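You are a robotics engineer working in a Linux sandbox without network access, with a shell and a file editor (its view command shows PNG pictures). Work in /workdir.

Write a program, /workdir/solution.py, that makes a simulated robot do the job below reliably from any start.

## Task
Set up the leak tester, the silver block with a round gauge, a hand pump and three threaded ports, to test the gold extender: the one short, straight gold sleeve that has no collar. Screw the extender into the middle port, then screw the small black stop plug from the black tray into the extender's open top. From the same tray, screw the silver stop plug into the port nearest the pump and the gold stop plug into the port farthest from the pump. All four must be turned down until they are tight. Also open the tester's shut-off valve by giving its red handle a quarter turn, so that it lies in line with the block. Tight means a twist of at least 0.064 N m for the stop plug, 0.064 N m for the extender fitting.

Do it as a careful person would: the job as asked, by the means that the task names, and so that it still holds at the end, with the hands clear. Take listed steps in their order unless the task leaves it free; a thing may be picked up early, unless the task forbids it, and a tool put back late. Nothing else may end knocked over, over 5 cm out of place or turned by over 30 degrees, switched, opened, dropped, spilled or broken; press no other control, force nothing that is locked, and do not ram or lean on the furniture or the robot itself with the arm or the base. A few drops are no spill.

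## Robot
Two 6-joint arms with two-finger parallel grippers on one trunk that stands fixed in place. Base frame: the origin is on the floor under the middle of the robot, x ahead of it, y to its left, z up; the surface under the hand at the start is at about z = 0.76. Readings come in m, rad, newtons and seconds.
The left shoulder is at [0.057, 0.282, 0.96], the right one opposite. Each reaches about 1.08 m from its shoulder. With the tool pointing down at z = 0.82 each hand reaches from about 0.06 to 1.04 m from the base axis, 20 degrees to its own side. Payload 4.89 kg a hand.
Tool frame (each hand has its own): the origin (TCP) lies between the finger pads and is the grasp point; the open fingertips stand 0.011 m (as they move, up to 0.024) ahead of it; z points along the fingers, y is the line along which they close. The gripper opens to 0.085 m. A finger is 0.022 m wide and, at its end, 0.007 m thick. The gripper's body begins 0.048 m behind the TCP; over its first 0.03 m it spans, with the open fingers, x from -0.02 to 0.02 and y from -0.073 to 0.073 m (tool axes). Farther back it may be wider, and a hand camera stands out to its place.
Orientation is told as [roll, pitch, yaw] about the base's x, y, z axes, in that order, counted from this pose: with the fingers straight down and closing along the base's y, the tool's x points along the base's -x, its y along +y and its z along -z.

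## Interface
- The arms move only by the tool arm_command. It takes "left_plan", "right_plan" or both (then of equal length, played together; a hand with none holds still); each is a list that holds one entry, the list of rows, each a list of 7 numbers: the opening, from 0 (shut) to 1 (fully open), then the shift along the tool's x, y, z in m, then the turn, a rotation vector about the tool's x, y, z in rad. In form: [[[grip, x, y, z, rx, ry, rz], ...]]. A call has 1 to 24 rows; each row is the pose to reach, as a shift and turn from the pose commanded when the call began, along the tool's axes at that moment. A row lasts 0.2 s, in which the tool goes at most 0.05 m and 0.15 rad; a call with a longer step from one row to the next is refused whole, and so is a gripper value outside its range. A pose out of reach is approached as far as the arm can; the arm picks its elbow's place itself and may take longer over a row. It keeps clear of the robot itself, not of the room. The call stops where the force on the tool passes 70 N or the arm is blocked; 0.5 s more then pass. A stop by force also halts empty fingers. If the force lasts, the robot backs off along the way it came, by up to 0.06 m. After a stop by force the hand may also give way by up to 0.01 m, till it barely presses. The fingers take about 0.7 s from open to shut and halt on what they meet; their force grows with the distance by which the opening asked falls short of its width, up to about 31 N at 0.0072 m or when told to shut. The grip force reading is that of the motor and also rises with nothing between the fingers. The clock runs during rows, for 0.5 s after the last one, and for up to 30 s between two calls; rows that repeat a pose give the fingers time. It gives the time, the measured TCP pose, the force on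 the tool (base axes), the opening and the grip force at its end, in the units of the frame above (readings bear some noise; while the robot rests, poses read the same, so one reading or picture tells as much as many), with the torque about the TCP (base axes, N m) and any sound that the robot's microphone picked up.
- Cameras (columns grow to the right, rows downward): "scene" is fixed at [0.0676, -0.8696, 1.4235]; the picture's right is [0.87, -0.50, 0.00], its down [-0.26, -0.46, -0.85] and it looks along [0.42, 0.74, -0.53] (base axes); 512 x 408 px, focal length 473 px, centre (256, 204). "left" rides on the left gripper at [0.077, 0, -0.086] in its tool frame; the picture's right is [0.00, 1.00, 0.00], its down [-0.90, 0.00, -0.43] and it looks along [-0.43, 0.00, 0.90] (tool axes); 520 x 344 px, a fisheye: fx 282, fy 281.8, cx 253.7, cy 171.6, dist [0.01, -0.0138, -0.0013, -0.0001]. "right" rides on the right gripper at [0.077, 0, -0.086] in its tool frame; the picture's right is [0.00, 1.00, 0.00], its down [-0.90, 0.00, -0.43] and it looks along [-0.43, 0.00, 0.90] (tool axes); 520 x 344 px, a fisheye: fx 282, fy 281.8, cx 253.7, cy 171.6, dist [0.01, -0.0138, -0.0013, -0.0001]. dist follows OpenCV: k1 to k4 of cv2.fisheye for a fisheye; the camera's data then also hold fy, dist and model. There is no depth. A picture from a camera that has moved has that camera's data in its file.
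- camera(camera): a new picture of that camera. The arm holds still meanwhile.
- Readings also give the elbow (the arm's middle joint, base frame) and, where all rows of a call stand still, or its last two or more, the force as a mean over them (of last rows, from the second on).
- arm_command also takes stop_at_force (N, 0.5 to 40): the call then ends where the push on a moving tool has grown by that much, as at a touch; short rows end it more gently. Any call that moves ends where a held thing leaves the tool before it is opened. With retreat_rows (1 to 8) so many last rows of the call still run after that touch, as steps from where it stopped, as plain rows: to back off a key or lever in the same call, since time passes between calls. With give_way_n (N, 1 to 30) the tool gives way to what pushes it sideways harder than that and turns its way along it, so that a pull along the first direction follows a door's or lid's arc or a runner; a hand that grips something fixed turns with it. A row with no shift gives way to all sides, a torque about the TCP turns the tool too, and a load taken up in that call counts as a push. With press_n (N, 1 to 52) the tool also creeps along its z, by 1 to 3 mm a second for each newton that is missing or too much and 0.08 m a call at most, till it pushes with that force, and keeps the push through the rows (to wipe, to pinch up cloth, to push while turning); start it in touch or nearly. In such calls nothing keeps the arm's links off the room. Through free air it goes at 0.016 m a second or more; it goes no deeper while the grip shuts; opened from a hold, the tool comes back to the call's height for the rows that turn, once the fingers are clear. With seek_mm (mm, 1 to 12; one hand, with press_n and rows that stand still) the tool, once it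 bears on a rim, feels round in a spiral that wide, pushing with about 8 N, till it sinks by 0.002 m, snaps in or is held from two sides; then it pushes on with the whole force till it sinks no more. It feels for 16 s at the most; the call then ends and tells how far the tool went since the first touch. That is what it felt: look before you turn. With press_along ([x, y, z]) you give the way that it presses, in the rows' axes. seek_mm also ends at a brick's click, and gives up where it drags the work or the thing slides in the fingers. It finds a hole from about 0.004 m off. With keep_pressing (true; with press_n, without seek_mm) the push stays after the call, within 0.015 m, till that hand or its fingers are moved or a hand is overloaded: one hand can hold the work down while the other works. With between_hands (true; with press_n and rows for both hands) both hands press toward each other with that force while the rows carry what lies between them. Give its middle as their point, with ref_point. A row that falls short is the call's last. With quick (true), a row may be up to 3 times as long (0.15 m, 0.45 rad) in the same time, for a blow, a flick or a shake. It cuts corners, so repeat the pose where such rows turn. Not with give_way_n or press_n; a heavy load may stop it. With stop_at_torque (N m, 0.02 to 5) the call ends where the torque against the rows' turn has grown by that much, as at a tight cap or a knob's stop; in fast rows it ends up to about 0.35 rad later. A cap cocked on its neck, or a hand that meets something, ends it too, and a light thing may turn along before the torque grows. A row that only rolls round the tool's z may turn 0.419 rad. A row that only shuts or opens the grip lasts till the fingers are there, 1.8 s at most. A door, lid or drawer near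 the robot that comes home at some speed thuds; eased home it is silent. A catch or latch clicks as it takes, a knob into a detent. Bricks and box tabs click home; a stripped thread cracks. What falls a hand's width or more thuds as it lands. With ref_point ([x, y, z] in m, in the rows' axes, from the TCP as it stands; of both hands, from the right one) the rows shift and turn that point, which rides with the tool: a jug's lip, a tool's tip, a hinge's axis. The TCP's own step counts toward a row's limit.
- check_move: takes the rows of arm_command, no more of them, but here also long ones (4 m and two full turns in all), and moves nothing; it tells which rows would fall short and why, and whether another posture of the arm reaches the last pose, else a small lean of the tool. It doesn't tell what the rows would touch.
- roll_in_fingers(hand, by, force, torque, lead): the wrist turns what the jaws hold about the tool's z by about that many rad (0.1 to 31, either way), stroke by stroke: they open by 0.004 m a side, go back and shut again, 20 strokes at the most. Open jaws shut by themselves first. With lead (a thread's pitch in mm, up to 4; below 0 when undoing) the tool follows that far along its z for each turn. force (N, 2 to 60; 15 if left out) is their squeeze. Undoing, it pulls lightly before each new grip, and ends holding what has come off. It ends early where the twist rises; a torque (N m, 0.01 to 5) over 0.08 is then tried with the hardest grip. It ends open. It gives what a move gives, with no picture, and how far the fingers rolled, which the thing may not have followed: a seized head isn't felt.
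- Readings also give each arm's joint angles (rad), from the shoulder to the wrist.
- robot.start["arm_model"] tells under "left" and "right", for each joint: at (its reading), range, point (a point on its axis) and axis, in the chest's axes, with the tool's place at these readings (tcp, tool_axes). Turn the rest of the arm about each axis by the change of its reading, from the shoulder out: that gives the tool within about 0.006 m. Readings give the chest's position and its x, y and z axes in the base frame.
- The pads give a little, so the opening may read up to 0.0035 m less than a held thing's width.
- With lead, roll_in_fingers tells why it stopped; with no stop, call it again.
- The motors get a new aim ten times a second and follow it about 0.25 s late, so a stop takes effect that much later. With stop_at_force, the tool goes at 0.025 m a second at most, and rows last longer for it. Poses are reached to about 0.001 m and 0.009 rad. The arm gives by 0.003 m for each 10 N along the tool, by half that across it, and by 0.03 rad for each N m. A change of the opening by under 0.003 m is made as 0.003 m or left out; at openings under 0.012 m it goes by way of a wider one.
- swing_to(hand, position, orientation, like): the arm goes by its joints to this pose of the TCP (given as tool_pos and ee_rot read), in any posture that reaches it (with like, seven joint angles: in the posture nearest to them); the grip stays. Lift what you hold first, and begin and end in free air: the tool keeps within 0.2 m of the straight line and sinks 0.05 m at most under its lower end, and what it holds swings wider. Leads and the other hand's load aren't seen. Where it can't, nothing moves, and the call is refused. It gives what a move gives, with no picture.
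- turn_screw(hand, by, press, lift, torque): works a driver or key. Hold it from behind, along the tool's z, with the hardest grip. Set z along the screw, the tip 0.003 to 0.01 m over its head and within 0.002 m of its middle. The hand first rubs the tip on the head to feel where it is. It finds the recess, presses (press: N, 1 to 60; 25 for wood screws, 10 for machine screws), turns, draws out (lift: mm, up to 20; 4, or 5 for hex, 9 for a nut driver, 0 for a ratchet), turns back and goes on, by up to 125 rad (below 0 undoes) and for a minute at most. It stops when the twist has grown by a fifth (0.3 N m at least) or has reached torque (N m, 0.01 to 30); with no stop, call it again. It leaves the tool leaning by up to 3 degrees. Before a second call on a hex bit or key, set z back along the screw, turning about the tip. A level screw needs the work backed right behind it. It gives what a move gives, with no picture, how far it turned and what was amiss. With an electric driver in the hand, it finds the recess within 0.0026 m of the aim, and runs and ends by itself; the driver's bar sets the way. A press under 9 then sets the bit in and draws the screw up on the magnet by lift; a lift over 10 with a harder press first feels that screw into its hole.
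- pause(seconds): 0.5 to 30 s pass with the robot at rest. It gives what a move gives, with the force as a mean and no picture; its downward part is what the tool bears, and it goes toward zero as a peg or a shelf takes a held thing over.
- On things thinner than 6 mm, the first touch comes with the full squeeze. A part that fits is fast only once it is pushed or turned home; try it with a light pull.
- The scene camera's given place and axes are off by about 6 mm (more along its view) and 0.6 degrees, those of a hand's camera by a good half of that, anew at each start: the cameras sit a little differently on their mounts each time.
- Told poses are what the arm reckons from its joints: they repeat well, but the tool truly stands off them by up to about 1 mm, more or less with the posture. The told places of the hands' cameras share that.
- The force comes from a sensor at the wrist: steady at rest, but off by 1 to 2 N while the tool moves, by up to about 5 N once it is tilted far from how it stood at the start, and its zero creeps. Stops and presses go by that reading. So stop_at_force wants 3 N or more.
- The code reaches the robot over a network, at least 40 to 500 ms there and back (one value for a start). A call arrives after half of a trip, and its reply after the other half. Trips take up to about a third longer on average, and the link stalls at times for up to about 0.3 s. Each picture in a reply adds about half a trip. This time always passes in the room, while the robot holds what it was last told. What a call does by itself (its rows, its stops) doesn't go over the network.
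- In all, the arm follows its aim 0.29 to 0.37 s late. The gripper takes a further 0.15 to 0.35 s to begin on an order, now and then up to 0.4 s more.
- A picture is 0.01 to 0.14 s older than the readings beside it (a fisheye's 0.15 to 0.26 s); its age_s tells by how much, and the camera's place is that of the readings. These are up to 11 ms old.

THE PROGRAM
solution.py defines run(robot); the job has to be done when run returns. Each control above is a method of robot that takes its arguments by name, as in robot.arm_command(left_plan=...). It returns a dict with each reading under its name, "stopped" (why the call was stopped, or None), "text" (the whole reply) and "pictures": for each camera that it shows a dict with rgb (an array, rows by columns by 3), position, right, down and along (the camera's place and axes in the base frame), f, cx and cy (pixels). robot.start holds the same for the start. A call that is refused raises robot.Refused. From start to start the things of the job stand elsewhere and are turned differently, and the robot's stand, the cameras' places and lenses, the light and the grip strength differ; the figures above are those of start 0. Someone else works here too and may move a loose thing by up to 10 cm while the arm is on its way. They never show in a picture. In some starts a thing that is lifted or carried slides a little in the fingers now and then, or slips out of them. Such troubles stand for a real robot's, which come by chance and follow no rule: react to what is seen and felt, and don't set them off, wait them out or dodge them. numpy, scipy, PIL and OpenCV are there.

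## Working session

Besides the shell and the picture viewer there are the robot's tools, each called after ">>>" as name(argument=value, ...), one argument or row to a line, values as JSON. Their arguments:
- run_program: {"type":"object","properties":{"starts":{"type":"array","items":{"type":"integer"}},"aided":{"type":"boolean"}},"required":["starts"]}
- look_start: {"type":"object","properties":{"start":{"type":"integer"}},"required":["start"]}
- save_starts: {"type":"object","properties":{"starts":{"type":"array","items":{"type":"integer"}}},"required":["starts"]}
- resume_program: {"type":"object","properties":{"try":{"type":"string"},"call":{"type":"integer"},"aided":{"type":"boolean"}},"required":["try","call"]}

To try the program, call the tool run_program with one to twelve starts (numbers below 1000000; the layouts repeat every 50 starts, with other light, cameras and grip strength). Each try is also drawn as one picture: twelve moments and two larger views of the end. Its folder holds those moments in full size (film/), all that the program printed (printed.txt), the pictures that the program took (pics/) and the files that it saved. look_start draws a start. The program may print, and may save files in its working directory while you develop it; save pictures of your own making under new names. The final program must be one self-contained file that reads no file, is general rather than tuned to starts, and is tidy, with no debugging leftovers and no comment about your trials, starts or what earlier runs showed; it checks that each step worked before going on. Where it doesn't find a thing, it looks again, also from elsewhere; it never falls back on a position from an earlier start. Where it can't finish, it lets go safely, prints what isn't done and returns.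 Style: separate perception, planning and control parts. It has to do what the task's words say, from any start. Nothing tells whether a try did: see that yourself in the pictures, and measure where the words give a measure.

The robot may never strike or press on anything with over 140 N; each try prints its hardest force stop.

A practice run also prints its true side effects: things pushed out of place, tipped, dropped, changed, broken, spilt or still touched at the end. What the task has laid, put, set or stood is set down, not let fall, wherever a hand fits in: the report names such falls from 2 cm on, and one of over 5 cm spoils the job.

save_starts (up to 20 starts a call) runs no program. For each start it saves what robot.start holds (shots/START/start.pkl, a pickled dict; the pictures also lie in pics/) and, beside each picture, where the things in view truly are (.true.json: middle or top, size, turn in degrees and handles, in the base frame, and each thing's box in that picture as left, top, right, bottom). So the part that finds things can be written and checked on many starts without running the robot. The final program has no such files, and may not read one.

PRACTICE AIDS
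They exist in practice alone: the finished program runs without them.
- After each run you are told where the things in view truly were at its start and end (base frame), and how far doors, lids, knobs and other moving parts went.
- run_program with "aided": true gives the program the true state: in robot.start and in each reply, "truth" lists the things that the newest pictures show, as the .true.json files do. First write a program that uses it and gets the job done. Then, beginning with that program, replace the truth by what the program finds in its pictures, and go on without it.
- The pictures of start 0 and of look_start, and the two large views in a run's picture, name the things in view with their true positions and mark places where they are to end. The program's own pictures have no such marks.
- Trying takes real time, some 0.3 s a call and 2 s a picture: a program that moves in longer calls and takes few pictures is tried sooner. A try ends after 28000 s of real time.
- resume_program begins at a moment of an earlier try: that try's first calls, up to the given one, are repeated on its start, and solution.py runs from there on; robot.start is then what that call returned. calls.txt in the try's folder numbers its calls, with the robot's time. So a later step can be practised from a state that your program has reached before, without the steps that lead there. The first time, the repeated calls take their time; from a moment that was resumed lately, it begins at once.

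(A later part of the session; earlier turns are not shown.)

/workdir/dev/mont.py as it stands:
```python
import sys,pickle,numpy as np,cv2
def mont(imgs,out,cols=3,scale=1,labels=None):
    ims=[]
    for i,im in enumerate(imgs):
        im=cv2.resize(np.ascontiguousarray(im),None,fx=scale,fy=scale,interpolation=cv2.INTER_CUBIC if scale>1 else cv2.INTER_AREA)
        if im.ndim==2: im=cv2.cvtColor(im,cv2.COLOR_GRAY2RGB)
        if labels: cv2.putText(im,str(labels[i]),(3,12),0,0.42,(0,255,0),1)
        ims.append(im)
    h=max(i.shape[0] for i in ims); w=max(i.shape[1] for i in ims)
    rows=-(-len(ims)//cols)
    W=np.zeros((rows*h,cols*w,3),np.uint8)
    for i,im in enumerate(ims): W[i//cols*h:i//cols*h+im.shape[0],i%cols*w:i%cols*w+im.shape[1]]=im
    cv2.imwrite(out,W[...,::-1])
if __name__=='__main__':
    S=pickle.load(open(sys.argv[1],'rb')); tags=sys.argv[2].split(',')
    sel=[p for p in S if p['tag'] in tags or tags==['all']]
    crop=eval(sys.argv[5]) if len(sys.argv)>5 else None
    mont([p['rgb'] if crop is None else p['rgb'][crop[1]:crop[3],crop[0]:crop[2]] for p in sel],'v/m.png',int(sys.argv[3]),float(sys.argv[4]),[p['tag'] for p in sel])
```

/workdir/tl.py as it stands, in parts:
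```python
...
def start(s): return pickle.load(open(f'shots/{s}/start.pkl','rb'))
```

```bash
cd /workdir && cat dev/e9.py && cat dev/e8.py && ls runs && ls dev && cat runs/012_start*/printed.txt | head -50
```

```text
def run(robot):
    T = {t['name']: t for t in robot.start['truth']}
    P = np.array(T['second test port']['centre']); P[2] = 0
    E = np.array(T['extender fitting']['centre']); E[2] = 0
    a = Arm(robot, 'left'); b = Arm(robot, 'right'); b.shots = a.shots
    def look(h, tag, pos, yaw=0, pitch=0, g=1):
        h.move(pos, ori(yaw, pitch), g, hold=2)
        if np.linalg.norm(h.pos - h.cp) > 0.003:
            h.show('SHORT ' + tag); h.cp = h.pos; h.cR = h.R
        p = h.shot(tag); p['P'] = P; p['side'] = h.side
        for t in p['truth']:
            if t['name'] == 'extender fitting':
                if np.linalg.norm(E[:2] - t['centre'][:2]) > 0.002: print('extender moved', tag, E, t['centre'])
                E[:2] = t['centre'][:2]
    look(b, 'Rs0', [0.45, -0.25, 1.04])
    look(a, 'Ls0', [0.44, 0.17, 1.04])
    if P[0] > 0.6:
        look(b, 'Rs1', [0.68, -0.25, 1.04])
        look(a, 'Ls1', [0.66, 0.17, 1.04])
    a.move([0.42, 0.5, 1.08])
    look(b, 'Rc0', E + [0, 0, 0.88])
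    look(b, 'Rc1', E + [0, 0, 0.88], 1.3)
    look(b, 'Rc2', E + [0, 0, 0.88], -1.3)
    look(b, 'Re0', E + [0, 0, 0.83])
    look(b, 'Re1', E + [0, 0, 0.82], 0.8, g=0.45)
    b.move(b.cp + [0, 0, 0.06])
    look(b, 'Rd0', P + [0.06, -0.33, 0.86])
    look(b, 'Rd1', P + [0.07, -0.54, 0.86])
    b.move([0.42, -0.6, 1.08])
    look(a, 'Lt0', P + [-0.03, 0.02, 0.96])
    look(a, 'Lt1', P + [-0.04, 0.02, 0.87])
    look(a, 'Lp1', P + [0, 0.046, 0.865], 0.4, g=0.25)
    look(a, 'Lp2', P + [0, 0.0, 0.865], 0.0, g=0.25)
    look(a, 'Lt2', P + [-0.04, 0.0, 0.845])
    Y = P + [-0.145, -0.105, 0]
    look(a, 'Lc0', Y + [0, 0, 0.88])
    look(a, 'Lc1', Y + [0, 0, 0.88], 1.3)
    look(a, 'Lc2', Y + [0, 0, 0.88], -1.3)
    look(a, 'Ly0', Y + [-0.01, 0, 0.83])
    look(a, 'Ly1', P + [-0.166, -0.085, 0.815], 0.0, g=0.6)
    look(a, 'Ly2', P + [-0.15, -0.065, 0.815], 1.1, g=0.6)
    a.move(a.cp + [0, 0, 0.1])
    a.save('data.pkl')
def run(robot):
    P = np.array([0.545, 0.155, 0]); V = P + [0.038, 0.08, 0]
    a = Arm(robot, 'left'); a.watch = ['shut-off valve']
    R = ori(0, -0.6)
    edge = R @ np.array([-0.011, 0, 0.0235])
    at = lambda x, y, z=0.814: V + [x, y, z] - edge
    a.move(at(-0.03, 0.012, 0.88), R, 0.0)
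    a.move(at(-0.03, 0.013, 0.835), R, hold=1); a.shot('v0')
    a.move(at(-0.009, 0.013), step=0.004, stop_at_force=5); a.show('in'); a.shot('v1')
    for ang in range(0, 91, 15):
        t = np.radians(ang); r, h = 0.010, 0.0035
        x, y = -r * np.cos(t) - h * np.sin(t), -r * np.sin(t) + h * np.cos(t)
        a.move(at(x, y + 0.007), step=0.002, hold=2); a.show('arc %d' % ang)
    for k in range(5):
        a.move(a.cp + [0.001, 0, 0], hold=2); a.show('push')
    a.shot('v2'); a.shot('sc', 'scene')
    a.move(at(-0.015, -0.003, 0.82), step=0.004)
    a.move(at(-0.03, 0.0, 0.88)); a.show()
    a.move(V + [-0.07, -0.02, 0.9], ori(0), 1.0, hold=1); a.shot('v3')
    a.save('shots.pkl')
003_start1
004_start1
005_start1
006_start1
007_start1
008_start1
009_start1
010_start1
011_start0
011_start15
011_start25
011_start9
012_start11
012_start20
012_start27
012_start29
012_start32
012_start35
012_start39
012_start6
base.py
cal1.py
cal2.py
cam.py
chk.py
chk2.py
e1.py
e2.py
e3.py
e4.py
e5.py
e6.py
e7.py
e8.py
e9.py
fix1.npy
mont.py
side.py
```

```bash
cd /workdir && python3 dev/mont.py runs/011_start0/data.pkl all 4 0.9 && python3 -c "
import pickle
S=pickle.load(open('runs/011_start0/data.pkl','rb'))
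print([p['tag'] for p in S]); print(S[0].keys())
for t in S[0]['truth']: print(t)
"
```

```text
['Rs0', 'Ls0', 'Rc0', 'Rc1', 'Rc2', 'Re0', 'Re1', 'Rd0', 'Rd1', 'Lt0', 'Lt1', 'Lp1', 'Lp2', 'Lt2', 'Lc0', 'Lc1', 'Lc2', 'Ly0', 'Ly1', 'Ly2']
dict_keys(['position', 'right', 'down', 'along', 'f', 'cx', 'cy', 'fy', 'dist', 'model', 'age_s', 'rgb', 'tag', 'tcp', 'R', 'width', 'truth', 'text', 'P', 'side'])
{'name': 'second test port', 'centre': [0.545, 0.105, 0.796], 'size': [0.021, 0.021, 0.009], 'yaw': -90.0, 'tilt': 0, 'foot_top_z': [0.792, 0.801]}
{'name': 'extender fitting', 'centre': [0.52, -0.508, 0.77], 'size': [0.017, 0.017, 0.02], 'yaw': 77.0, 'tilt': 0, 'foot_top_z': [0.76, 0.78]}
{'name': 'first test port', 'centre': [0.545, 0.151, 0.796], 'size': [0.021, 0.021, 0.009], 'yaw': -90.0, 'tilt': 0, 'foot_top_z': [0.792, 0.801]}
{'name': 'third test port', 'centre': [0.545, 0.059, 0.796], 'size': [0.021, 0.021, 0.009], 'yaw': -90.0, 'tilt': 0, 'foot_top_z': [0.792, 0.801]}
{'name': 'shut-off valve', 'centre': [0.583, 0.185, 0.809], 'handles': [[0.583, 0.185, 0.81]], 'moves': 'turns', 'axis': [0.0, 0.0, -1.0], 'pivot': [0.583, 0.185, 0.796], 'now': 90.0, 'shut_open': [0.0, 90.0]}
{'name': 'air pump plunger', 'centre': [0.583, 0.223, 0.92], 'handles': [[0.583, 0.223, 0.932]], 'moves': 'slides', 'axis': [0.0, 0.0, -1.0], 'now': -0.0, 'shut_open': [0.0, 0.05]}
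{'name': 'reservoir cap', 'centre': [0.78, 0.395, 0.946], 'size': [0.063, 0.063, 0.015], 'yaw': -90.0, 'tilt': 0, 'foot_top_z': [0.938, 0.953]}
{'name': 'elbow fitting swivel', 'centre': [0.568, -0.244, 0.769], 'moves': 'turns', 'axis': [1.0, 0.02, -0.04], 'pivot': [0.564, -0.244, 0.769], 'now': -0.0, 'shut_open': [0.0, 360.0]}
{'name': 'elbow fitting swivel', 'centre': [0.566, -0.224, 0.769], 'moves': 'turns', 'axis': [1.0, -0.02, -0.04], 'pivot': [0.562, -0.224, 0.769], 'now': -0.0, 'shut_open': [0.0, 360.0]}
{'name': 'elbow fitting swivel', 'centre': [0.566, -0.204, 0.769], 'moves': 'turns', 'axis': [1.0, -0.02, -0.04], 'pivot': [0.563, -0.204, 0.769], 'now': -0.0, 'shut_open': [0.0, 360.0]}
{'name': 'elbow fitting', 'centre': [0.581, -0.225, 0.769], 'size': [0.018, 0.016, 0.017], 'yaw': -90.0, 'tilt': 93, 'foot_top_z': [0.758, 0.779]}
{'name': 'elbow fitting', 'centre': [0.583, -0.245, 0.769], 'size': [0.018, 0.016, 0.017], 'yaw': -88.0, 'tilt': 92, 'foot_top_z': [0.758, 0.779]}
{'name': 'elbow fitting', 'centre': [0.581, -0.206, 0.769], 'size': [0.018, 0.016, 0.017], 'yaw': -90.0, 'tilt': 93, 'foot_top_z': [0.758, 0.779]}
{'name': 'poly bag', 'centre': [0.569, -0.168, 0.77], 'size': [0.031, 0.053, 0.019], 'yaw': -90.0, 'tilt': 0, 'foot_top_z': [0.76, 0.779]}
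{'name': 'bottle cap', 'centre': [0.82, 0.185, 0.943], 'size': [0.034, 0.034, 0.016], 'yaw': -102.0, 'tilt': 0, 'foot_top_z': [0.935, 0.951]}
{'name': 'bottle cap', 'centre': [0.84, 0.28, 0.943], 'size': [0.034, 0.034, 0.016], 'yaw': -80.0, 'tilt': 0, 'foot_top_z': [0.935, 0.951]}
```

View /workdir/v/m.png

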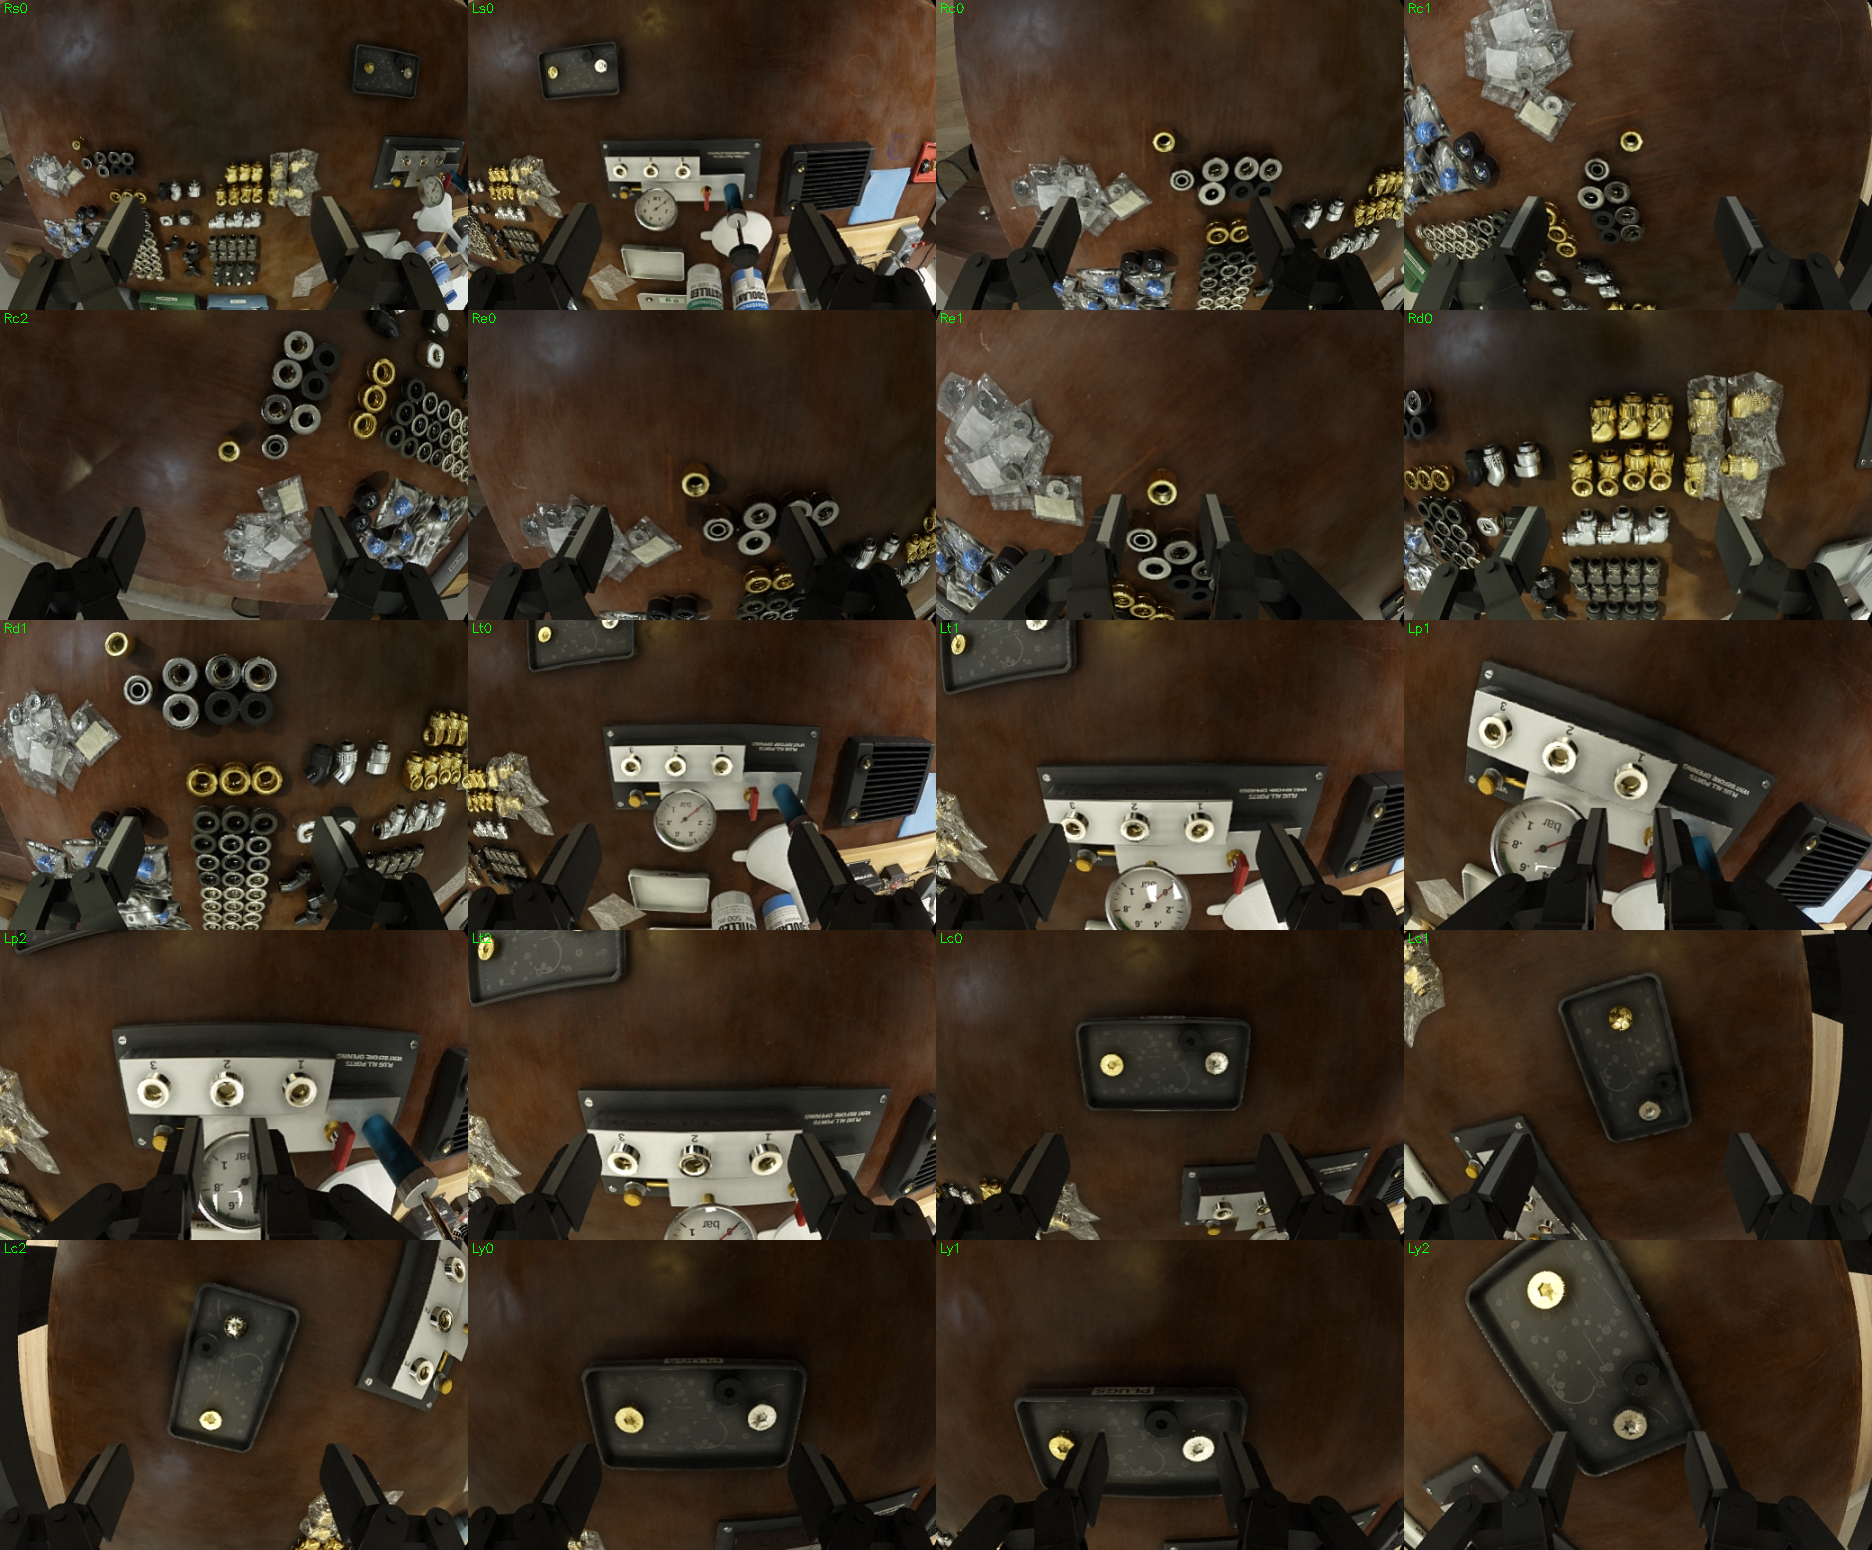

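```bash
cd /workdir && cat > dev/ds.py <<'EOF'
import glob,pickle,re,numpy as np
def load():
    D={}
    for f in sorted(glob.glob('runs/01[12]_start*/data.pkl')):
        s=int(re.search(r'start(\d+)',f).group(1))
        D[s]={p['tag']:p for p in pickle.load(open(f,'rb'))}
    return dict(sorted(D.items()))
def thing(d,name):
    for p in d.values():
        for t in p['truth']:
            if t['name']==name: return t
EOF
cat > /tmp/a.py <<'EOF'
import sys; sys.path.insert(0,'dev')
from ds import *; from mont import mont
D=load()
mont([d['Rs0']['rgb'] for d in D.values()],'v/m.png',4,0.9,list(D))
mont([d['Ly0']['rgb'][110:280,110:400] for d in D.values()],'v/m2.png',4,1.5,list(D))
names=set()
for d in D.values():
    for p in d.values():
        for t in p['truth']: names.add(t['name'])
print(names)
EOF
python3 /tmp/a.py
```

```text
{'second test port', 'compression fitting', 'shut-off valve', 'elbow fitting', 'zip bag', 'hose fitting', 'stop plug', 'reservoir cap', 'double compression elbow', 'first test port', 'funnel', 'radiator', 'pressure needle', 'compression elbow fitting', 'angled fitting swivel', 'distilled water bottle', 'elbow fitting swivel', 'weighing tray', 'plug tray', 'poly bag', 'extender fitting', 'fitting collar', 'snake elbow fitting', 'cube splitter fitting', 'barbed fitting', 'bottle cap', 'third test port', 'vent button', 'compression elbow fitting swivel', 'tee fitting', 'offset fitting', 'snake elbow fitting swivel', 'angled fitting', 'offset fitting swivel', 'air pump plunger'}
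```

View /workdir/v/m.png

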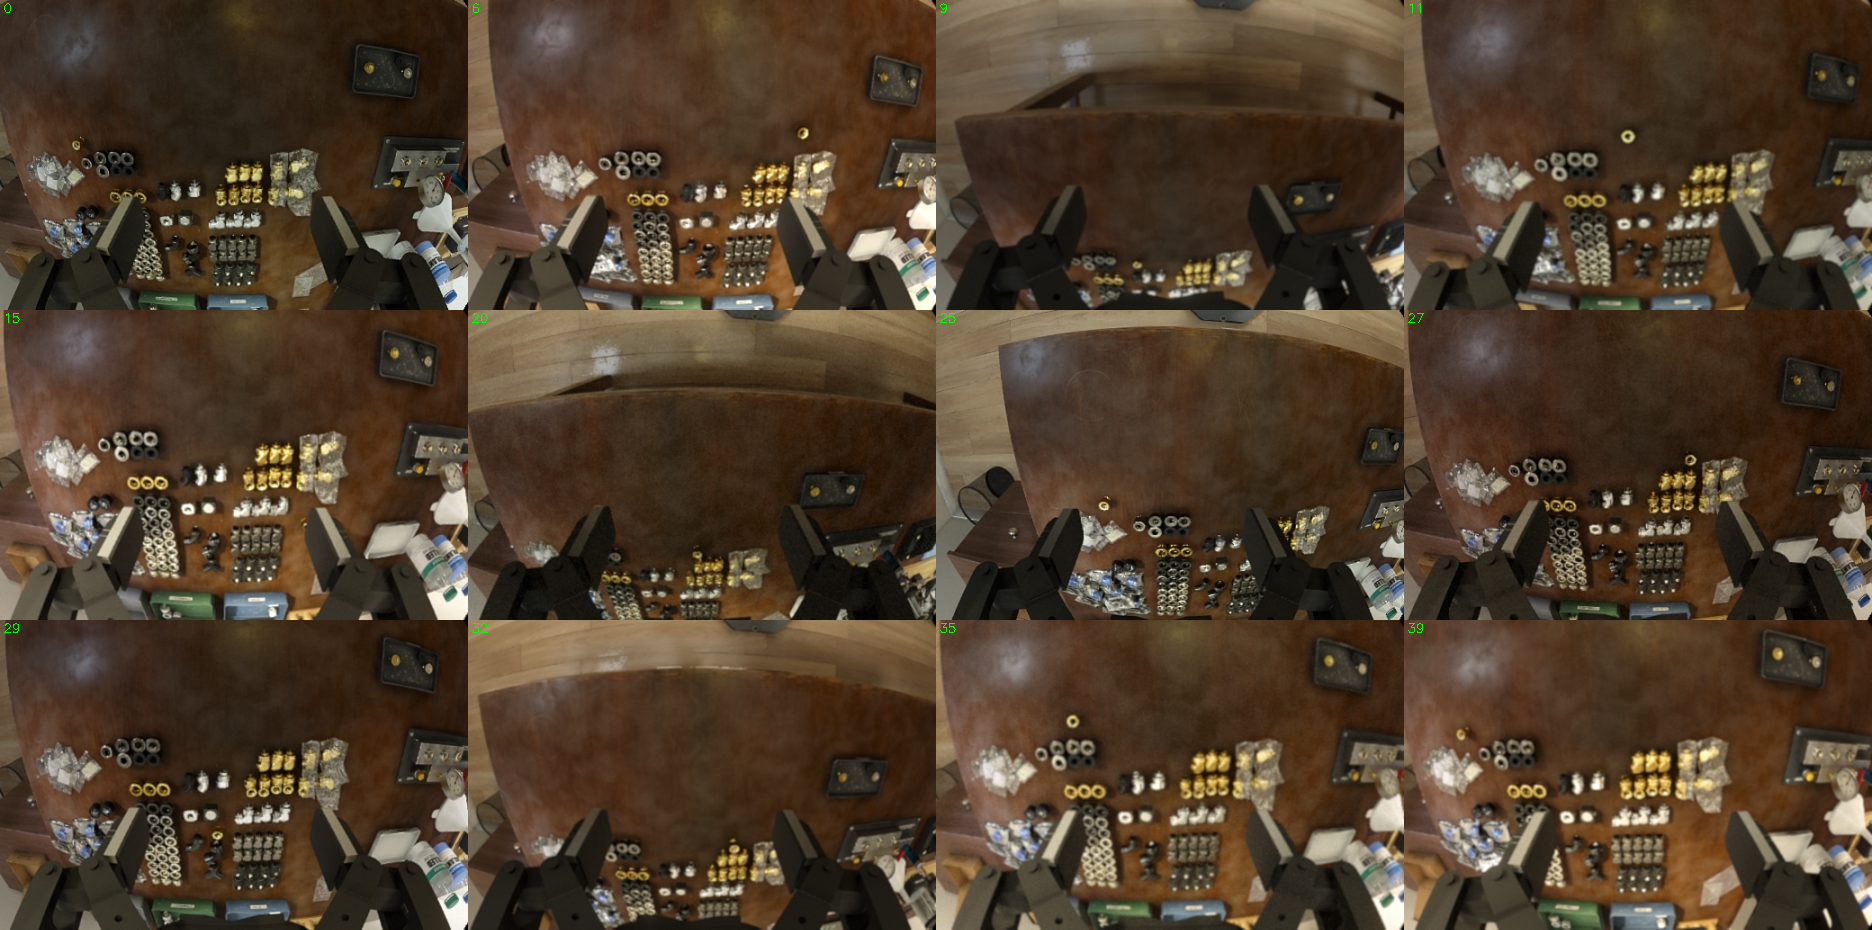

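View /workdir/v/m2.png

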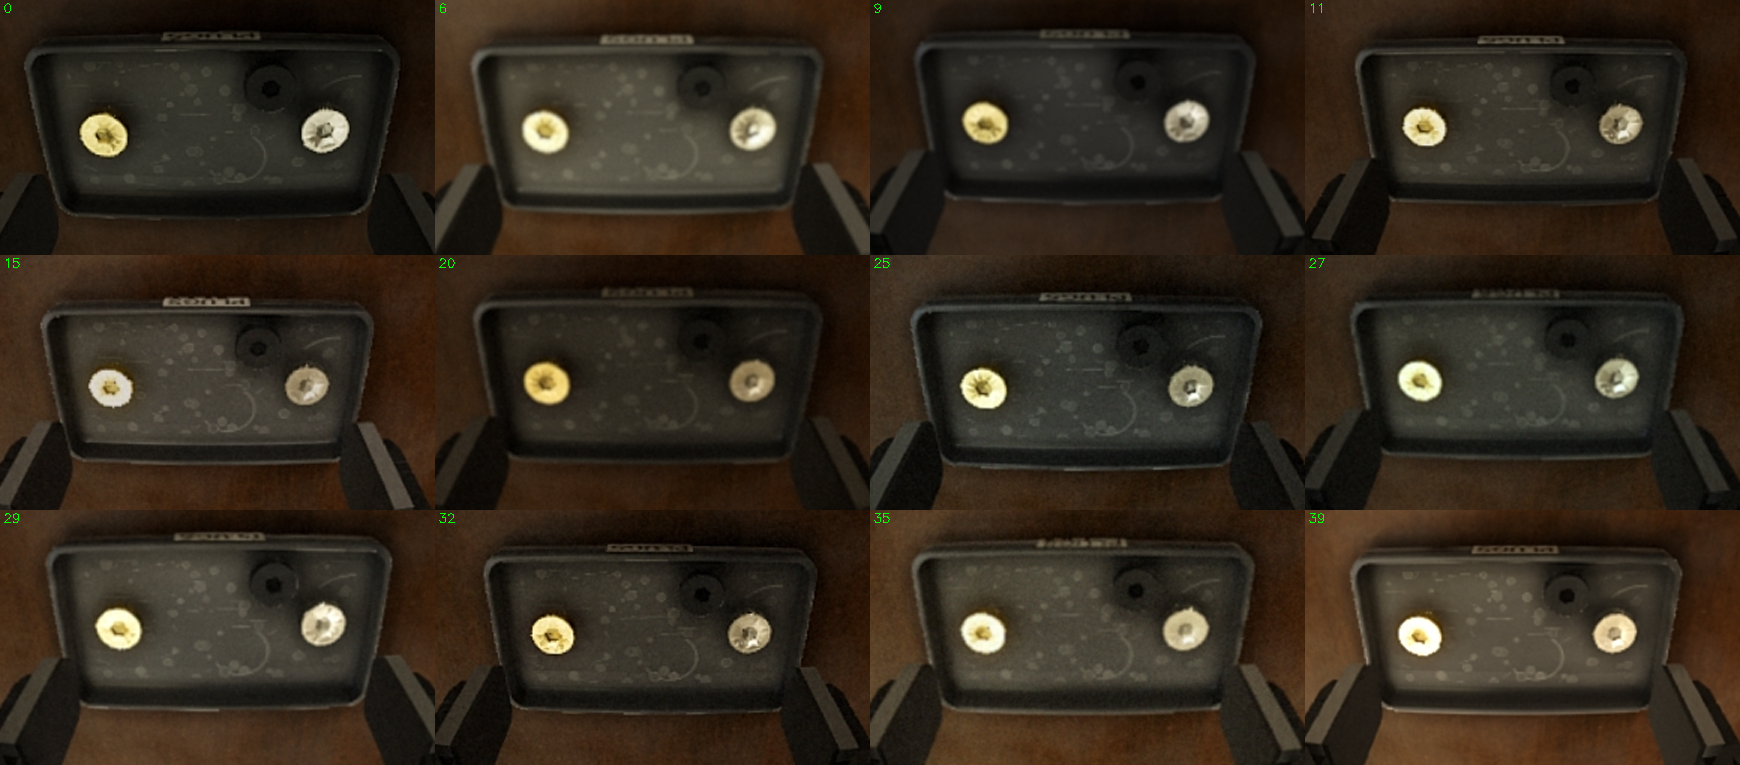

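```bash
cd /workdir
cat > /tmp/a.py <<'EOF'
import sys; sys.path.insert(0,'dev')
from ds import *; from mont import mont
import cv2
D=load()
# where do the open fingers stand in the pictures?
ims=[]
for side in 'RL':
    acc=[]
    for s,d in D.items():
        P=[p['rgb'].astype(np.float32) for t,p in d.items() if t[0]==side and p['width']>0.08]
        P=np.array(P); red=(P[...,0]+3)/(P[...,1]+3)
        acc.append(np.percentile(red,80,axis=0)/np.median(red[:,300:330,40:90]))
    m=np.mean([cv2.GaussianBlur(a.astype(np.float32),(0,0),1)<1.09 for a in acc],0)
    im=cv2.cvtColor((m*255).astype(np.uint8),cv2.COLOR_GRAY2RGB)
    for x in range(0,520,50): im[:,x]=(255,0,0)
    for y in range(0,344,50): im[y]=(255,0,0)
    ims.append(im)
mont(ims,'v/m.png',2,1.6)
EOF
python3 /tmp/a.py
```

```text
(no output)
```

View /workdir/v/m.png

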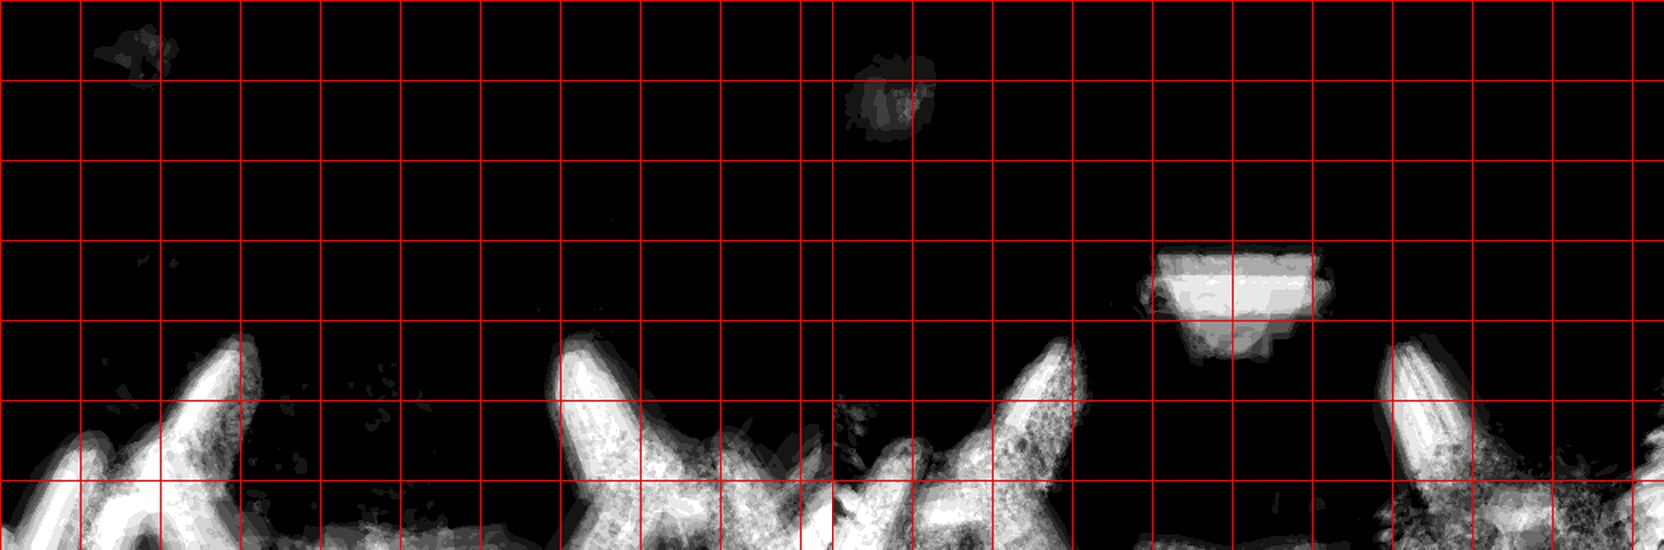

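```bash
cd /workdir && cat > dev/per.py <<'EOF'
import numpy as np, cv2
from scipy.optimize import least_squares
from scipy.spatial.transform import Rotation
TABLE = 0.76
def tip_reach(width):
    return float(np.interp(width, [0.0, 0.026, 0.05, 0.07, 0.085], [0.0235, 0.0235, 0.021, 0.016, 0.0105]))

class View:
    def __init__(self, picture, tcp, axes, width, mount=np.zeros(6)):
        self.rgb = np.ascontiguousarray(picture['rgb'], np.uint8)
        u, _, vt = np.linalg.svd(np.stack([picture['right'], picture['down'], picture['along']], 1))
        self.told_axes, self.told_eye = u @ vt, np.array(picture['position'], float)
        self.focal = np.array([picture['f'], picture['fy']])
        self.middle = np.array([picture['cx'], picture['cy']])
        self.bend = np.array([*picture['dist'][::-1], 1.0])
        self.tcp, self.tool, self.width = np.array(tcp), np.array(axes), width
        self.remount(mount)
    def remount(self, mount):
        self.eye = self.told_eye + self.told_axes @ mount[:3]
        self.axes = self.told_axes @ Rotation.from_rotvec(mount[3:]).as_matrix()
    def project(self, points):
        c = (np.asarray(points) - self.eye) @ self.axes
        side = np.hypot(c[..., 0], c[..., 1]) + 1e-12
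        angle = np.arctan2(side, c[..., 2])
        return c[..., :2] * (angle * np.polyval(self.bend, angle ** 2) / side)[..., None] * self.focal + self.middle
    def ray(self, pixels):
        m = (np.asarray(pixels, float) - self.middle) / self.focal
        bent = np.linalg.norm(m, axis=-1) + 1e-12
        angle = bent
        for _ in range(8):
            angle = bent / np.polyval(self.bend, angle ** 2)
        return np.concatenate([m * (np.sin(angle) / bent)[..., None], np.cos(angle)[..., None]], -1) @ self.axes.T
    def on_plane(self, pixels, z):
        d = self.ray(pixels)
        return self.eye + d * ((z - self.eye[2]) / d[..., 2])[..., None]
    def clear(self):
        mask = np.full(self.rgb.shape[:2], 255, np.uint8)
        inner, tip = self.width / 2 - 0.005, tip_reach(self.width) + 0.003
        parts = [[(x, s * y, z) for x in (-0.015, 0.015) for y, z in ((inner, tip), (inner + 0.017, tip), (inner, -0.025), (inner + 0.025, -0.025))] for s in (-1, 1)]
        parts += [[(x, s * y, z) for x in (-0.02, 0.02) for y, z in ((inner, -0.02), (inner + 0.04, -0.02), (0.008, -0.07), (0.075, -0.07))] for s in (-1, 1)]
        parts += [[(x, y, z) for x in (-0.02, 0.02) for y in (-0.06, 0, 0.06) for z in (-0.05, -0.08)]]
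        for part in parts:
            cv2.fillConvexPoly(mask, cv2.convexHull(self.project(self.tcp + np.array(part) @ self.tool.T).astype(np.int32)), 0)
        return mask
    def sample(self, points, image=None):
        pixels = self.project(points).astype(np.float32)
        seen = cv2.remap(self.clear(), pixels, None, cv2.INTER_LINEAR) == 255
        seen &= (points - self.eye) @ self.axes[:, 2] > 0.3 * np.linalg.norm(points - self.eye, axis=-1)
        return cv2.remap(self.rgb.astype(np.float32) if image is None else image, pixels, None, cv2.INTER_LINEAR, borderMode=cv2.BORDER_REPLICATE), seen

class Grid:
    def __init__(self, centre, half, step):
        n = np.round(np.broadcast_to(half, 2) / step).astype(int)
        self.step, self.corner = step, np.array(centre[:2]) - n * step
        self.xy = self.corner + step * np.stack(np.indices(2 * n + 1), -1)
    def at(self, z):
        return np.concatenate([self.xy, np.full((*self.xy.shape[:2], 1), z)], -1)
    def place(self, cell):
        return self.corner + self.step * np.asarray(cell)

def blur(a, s): return cv2.GaussianBlur(np.asarray(a, np.float32), (0, 0), s)

def grain(view, grid, z):
    rgb, seen = view.sample(grid.at(z))
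    g = np.log(rgb.mean(-1) + 10)
    g = blur(g, 1.2) - blur(g, 5)
    g /= np.sqrt(blur(g * g, 8)) + 0.003
    return g * seen, cv2.erode(seen.astype(np.uint8), np.ones((9, 9))) > 0

def matches(a, b, grid, reach, patch=14, stride=14):
    (A, okA), (B, okB) = grain(a, grid, TABLE), grain(b, grid, TABLE)
    out = []
    m = patch + reach
    for i in range(m, A.shape[0] - m, stride):
        for j in range(m, A.shape[1] - m, stride):
            if not (okA[i - patch:i + patch + 1, j - patch:j + patch + 1].all() and okB[i - patch:i + patch + 1, j - patch:j + patch + 1].all()): continue
            c = cv2.matchTemplate(B[i - m:i + m + 1, j - m:j + m + 1], A[i - patch:i + patch + 1, j - patch:j + patch + 1], cv2.TM_CCOEFF_NORMED)
            u, v = np.unravel_index(c.argmax(), c.shape)
            if c[u, v] < 0.45 or min(u, v) == 0 or max(u, v) == 2 * reach: continue
            du = 0.5 * (c[u - 1, v] - c[u + 1, v]) / (c[u - 1, v] - 2 * c[u, v] + c[u + 1, v] - 1e-9)
            dv = 0.5 * (c[u, v - 1] - c[u, v + 1]) / (c[u, v - 1] - 2 * c[u, v] + c[u, v + 1] - 1e-9)
            out.append([[*grid.place((i, j)), TABLE], [*grid.place((i + u + du - reach, j + v + dv - reach)), TABLE]])
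    out = np.array(out).reshape(-1, 2, 3)
    return a.project(out[:, 0]), b.project(out[:, 1])

SPREAD = np.array([0.004, 0.004, 0.008, 0.006, 0.006, 0.006])
def calibrate(views, centre, verbose=False):
    mount = np.zeros(6)
    for step, reach, scale in ((0.001, 20, 0.002), (0.0007, 10, 0.0006), (0.0007, 4, 0.0003)):
        grid = Grid(centre, 0.16, step)
        for v in views: v.remount(mount)
        pairs = [(a, b, *matches(a, b, grid, reach)) for k, a in enumerate(views) for b in views[:k]]
        def misfit(x):
            for v in views: v.remount(x * SPREAD)
            return np.concatenate([(a.on_plane(pa, TABLE) - b.on_plane(pb, TABLE))[:, :2] for a, b, pa, pb in pairs])
        x = mount / SPREAD
        for s in (4 * scale, 2*scale, scale, scale):
            w = 1 / np.sqrt(1 + (misfit(x) ** 2).sum(1, keepdims=True) / s ** 2) ** 2
            x = least_squares(lambda x: np.concatenate([(w * misfit(x)).ravel() / s, x]), x, max_nfev=3).x
        e = np.linalg.norm(misfit(x), axis=1)
        mount = x * SPREAD
        if verbose: print('   ', len(e), (e < 0.0005).sum(), np.round(np.median(e) * 1e3, 2), np.round(mount * 1e3, 1))
    return mount, (e < 0.0005).sum()
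def V(p, mount=np.zeros(6)): return View(p, p['tcp'], p['R'], p['width'], mount)
EOF
cat > dev/t_cal.py <<'EOF'
import sys,time; sys.path.insert(0,'dev')
from ds import *; from per import *
D=load(); M={}
for s,d in D.items():
    for side,tags in (('R',['Rc0','Rc1','Rc2','Re0']),('L',['Lc0','Lc1','Lc2','Ly0'])):
        t=time.process_time()
        m,n=calibrate([V(d[k]) for k in tags],d[tags[0]]['tcp'],True)
        m3,n3=calibrate([V(d[k]) for k in tags[:3]],d[tags[0]]['tcp'])
        p=d[tags[3]]; X=p['tcp']-[0,0,0.05]; px=V(p,m).project(X)
        print(s,side,np.round(m*1e3,1),n,n3,'3-view diff',np.round((V(p,m3).on_plane(px,X[2])-X)[:2]*1e3,2),'uncal',np.round((V(p).on_plane(px,X[2])-X)[:2]*1e3,2),round(time.process_time()-t,1))
        M[s,side]=m
pickle.dump(M,open('dev/mounts.pkl','wb'))
EOF
python3 dev/t_cal.py
```

```text
    801 344 0.62 [ 0.9 -1.   2.2 -2.5 -2.  -1.3]
    1796 957 0.45 [ 0.9 -1.1  1.8 -3.1 -1.9 -2.3]
    1712 936 0.44 [ 1.  -1.1  2.  -2.9 -2.3 -2.4]
0 R [ 1.  -1.1  2.  -2.9 -2.3 -2.4] 936 676 3-view diff [-4.15  0.06] uncal [ 0.86 -0.69] 5.3
    793 146 1.4 [ 1.5 -1.8 18.4 -3.6 -2.2 -2. ]
    1898 965 0.49 [ 1.6 -1.2 16.5 -2.5 -2.4 -4.6]
    1604 979 0.39 [ 1.7 -1.2 16.3 -2.7 -2.7 -4.3]
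0 L [ 1.7 -1.2 16.3 -2.7 -2.7 -4.3] 979 533 3-view diff [-2.2   0.04] uncal [ 2.55 -1.48] 5.3
    857 450 0.48 [ 3.8  0.6  3.8  6.2 -8.1 -4.7]
    1916 1283 0.36 [ 3.9  0.7  2.5  6.1 -7.9 -6.5]
    1732 1329 0.32 [ 3.8  0.8  2.4  6.2 -7.6 -7.3]
6 R [ 3.8  0.8  2.4  6.2 -7.6 -7.3] 1329 684 3-view diff [-6.74 -0.1 ] uncal [ 0.41 -2.75] 5.5
    819 168 1.27 [1.1 0.4 8.  8.4 3.8 3.1]
    1934 721 0.7 [1.7 1.1 6.4 9.9 0.1 9.3]
    1522 713 0.54 [ 2.   1.1  6.3  9.9 -1.8 11.6]
6 L [ 2.   1.1  6.3  9.9 -1.8 11.6] 713 410 3-view diff [-3.99 -0.02] uncal [ 1.01 -1.75] 5.7
    857 26 3.68 [-1.4  1.5  7.9  4.4  2.2  1.3]
    1973 60 4.16 [-1.4  0.4  6.1  0.1  2.1  1.2]
    638 84 1.27 [-1.7 -0.4  2.  -3.2  3.5  1.9]
9 R [-1.7 -0.4  2.  -3.2  3.5  1.9] 84 41 3-view diff [-0.47  0.66] uncal [0.06 1.2 ] 5.1
    801 75 1.31 [ 1.1  1.2  4.8 -5.1 -1.3 -1.7]
    1865 889 0.56 [ 1.5  2.3  1.7 -3.3 -2.8 -1.9]
    1476 875 0.39 [ 1.5  2.4  1.5 -3.3 -3.1 -1.5]
9 L [ 1.5  2.4  1.5 -3.3 -3.1 -1.5] 875 524 3-view diff [-6.47  0.21] uncal [-3.19 -1.06] 5.2
    805 401 0.5 [-0.  -2.   8.5 -1.7  0.5  0.3]
    1857 882 0.52 [-0.1 -2.2  8.1 -2.8  0.6  0.5]
    1737 915 0.48 [ 0.  -2.2  8.  -2.8  0.3  0.5]
11 R [ 0.  -2.2  8.  -2.8  0.3  0.5] 915 417 3-view diff [-4.28 -0.03] uncal [ 2.82 -0.05] 5.2
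    802 202 1.13 [-0.5  0.3 -2.7  0.7 -3.  -1.5]
    1883 800 0.59 [-0.7  0.6 -4.   0.8 -2.2 -3.3]
    1606 836 0.48 [-0.4  0.6 -4.1  0.8 -3.6 -1.2]
11 L [-0.4  0.6 -4.1  0.8 -3.6 -1.2] 836 486 3-view diff [-5.43  0.  ] uncal [-0.84  0.93] 4.6
    830 255 0.99 [ 2.3 -2.8 -0.4 -4.9  2.3  0.9]
    1827 865 0.53 [ 2.2 -2.7 -2.6 -5.8  3.   3.5]
    1503 902 0.41 [ 2.3 -2.7 -2.6 -5.5  2.4  4.4]
15 R [ 2.3 -2.7 -2.6 -5.5  2.4  4.4] 902 405 3-view diff [-1.45 -0.1 ] uncal [ 1.81 -2.59] 5.0
    809 193 1.35 [ 3.7 -3.4  0.3 -7.8 -0.5  0.5]
    1764 615 0.76 [ 5.1 -3.3 -1.5 -8.8 -7.3 10. ]
    1414 634 0.56 [ 5.2 -3.4 -1.6 -9.2 -7.8 10.4]
15 L [ 5.2 -3.4 -1.6 -9.2 -7.8 10.4] 634 400 3-view diff [-7.45  0.55] uncal [ 2.13 -3.81] 5.0
    758 143 1.1 [-0.3 -0.6  2.4 -0.4  3.6  1.8]
    1001 158 1.48 [-0.4 -0.7 -0.3 -2.2  3.6  1.8]
    620 162 0.85 [-0.3 -0.7 -0.7 -2.5  3.   1.5]
20 R [-0.3 -0.7 -0.7 -2.5  3.   1.5] 162 101 3-view diff [-2.08  0.36] uncal [ 0.27 -0.13] 4.3
    801 140 1.41 [ 0.1 -1.   7.2 -6.8  0.3  3. ]
    1628 355 1.07 [ 1.4 -1.   5.2 -8.1 -6.5 13.7]
    1234 390 0.73 [ 1.5 -1.   4.6 -8.2 -6.9 14. ]
20 L [ 1.5 -1.   4.6 -8.2 -6.9 14. ] 390 306 3-view diff [-5.32  0.26] uncal [ 0.1  -0.27] 4.8
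    803 498 0.37 [ 1.1 -2.2 -3.2  2.2  0.7  0.2]
    1985 1491 0.3 [ 1.2 -2.3 -4.7  1.5 -0.   2. ]
    1886 1504 0.27 [ 1.3 -2.3 -5.   1.2 -0.6  3.3]
25 R [ 1.3 -2.3 -5.   1.2 -0.6  3.3] 1504 736 3-view diff [-7.43  0.18] uncal [ 2.4  -1.17] 4.6
    733 82 1.67 [-0.2 -0.5  8.3  3.5 -1.1  2.5]
    1315 213 1.51 [ 0.8 -0.   7.   4.3 -6.5 11.4]
    945 216 0.96 [ 0.8  0.1  6.5  4.3 -6.6 10.5]
25 L [ 0.8  0.1  6.5  4.3 -6.6 10.5] 216 184 3-view diff [-3.    0.43] uncal [1.27 0.28] 4.6
    796 145 1.2 [ 0.1  1.7  8.3 -1.   0.2 -0.1]
    1382 357 0.94 [ 0.2  1.1  2.5 -6.9 -0.2 -0.6]
    938 362 0.62 [ 0.1  1.2  1.6 -7.2 -0.1 -0.6]
27 R [ 0.1  1.2  1.6 -7.2 -0.1 -0.6] 362 279 3-view diff [-4.96  0.36] uncal [-2.48 -0.13] 4.5
    797 118 1.36 [ 2.   1.7 -0.   3.7 -1.3 -1. ]
    1488 359 1.25 [ 2.1  2.  -1.4  3.4 -2.1 -0.7]
    1132 359 0.78 [ 2.4  2.2 -1.6  4.1 -3.3  1.2]
27 L [ 2.4  2.2 -1.6  4.1 -3.3  1.2] 359 260 3-view diff [-4.85  0.15] uncal [-1.9 -1.8] 4.7
    829 122 1.74 [-0.8 -3.7 11.6 -4.2  1.5  0.8]
    2104 299 1.82 [-0.7 -4.4 10.8 -6.9  1.3  0.3]
    1466 295 1.25 [-0.6 -4.7 10.9 -8.1  1.2  0.3]
29 R [-0.6 -4.7 10.9 -8.1  1.2  0.3] 295 99 3-view diff [-1.11 -0.27] uncal [5.32 0.55] 5.1
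    807 78 2.12 [-1.4  3.4  5.8 -3.8  0.  -0.1]
    1757 683 0.67 [-2.4  5.1  4.  -2.6  5.6 -6.3]
    1361 662 0.52 [-2.4  5.2  3.6 -2.6  5.7 -6.4]
29 L [-2.4  5.2  3.6 -2.6  5.7 -6.4] 662 421 3-view diff [-6.61 -0.19] uncal [-6.09  1.55] 4.5
    836 311 0.73 [ 2.   2.3 -0.9  5.2  2.6  0.8]
    1747 972 0.44 [ 2.   2.4 -3.8  4.3  2.7  0.6]
    1427 1020 0.34 [ 1.9  2.4 -3.7  4.5  3.   0.8]
32 R [ 1.9  2.4 -3.7  4.5  3.   0.8] 1020 518 3-view diff [-5.74  0.36] uncal [-2.18 -2.35] 4.9
    766 111 1.33 [ 1.6  1.   0.5  4.6 -1.8  1. ]
    1399 263 1.19 [ 2.7  1.6 -0.4  5.8 -7.3  8.9]
    1078 291 0.79 [ 2.9  1.7 -0.6  6.1 -8.2 10.2]
32 L [ 2.9  1.7 -0.6  6.1 -8.2 10.2] 291 222 3-view diff [-5.26  0.43] uncal [-0.84 -1.48] 4.5
    824 250 0.83 [-1.3  1.1 -4.1 -3.2  7.4  3.7]
    1551 466 0.75 [-1.6  0.9 -5.1 -4.9  8.4  3.9]
    1404 481 0.67 [-1.4  0.6 -5.7 -6.1  7.9  3.8]
35 R [-1.4  0.6 -5.7 -6.1  7.9  3.8] 481 386 3-view diff [-6.96 -0.19] uncal [-2.21  0.17] 4.8
    780 71 1.56 [ 2.2  1.5  4.7  0.5 -3.9 -3.2]
    1488 321 1.27 [ 2.5  2.   2.6  0.7 -5.3 -4.4]
    1077 313 0.79 [ 3.   2.   2.   0.4 -7.9 -1.1]
35 L [ 3.   2.   2.   0.4 -7.9 -1.1] 313 175 3-view diff [-3.32  0.03] uncal [-2.08 -1.8 ] 4.0
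    807 377 0.54 [-4.4  1.6  5.1 -2.6  2.1  1.5]
    1842 1173 0.39 [-4.8  1.5  3.5 -4.   4.1 -0.6]
    1730 1221 0.34 [-5.   1.5  3.3 -4.   5.  -1.9]
39 R [-5.   1.5  3.3 -4.   5.  -1.9] 1221 599 3-view diff [-4.09  0.06] uncal [-2.19  4.29] 4.1
    798 217 1.12 [ 2.2  0.8 -2.  -0.5 -0.4 -1. ]
    1828 1069 0.39 [ 2.6  1.4 -3.8  0.3 -2.2  1.1]
    1551 1078 0.32 [ 2.6  1.4 -3.8  0.4 -2.3  1.2]
39 L [ 2.6  1.4 -3.8  0.4 -2.3  1.2] 1078 652 3-view diff [-6.4   0.18] uncal [-1.81 -2.14] 4.8
```

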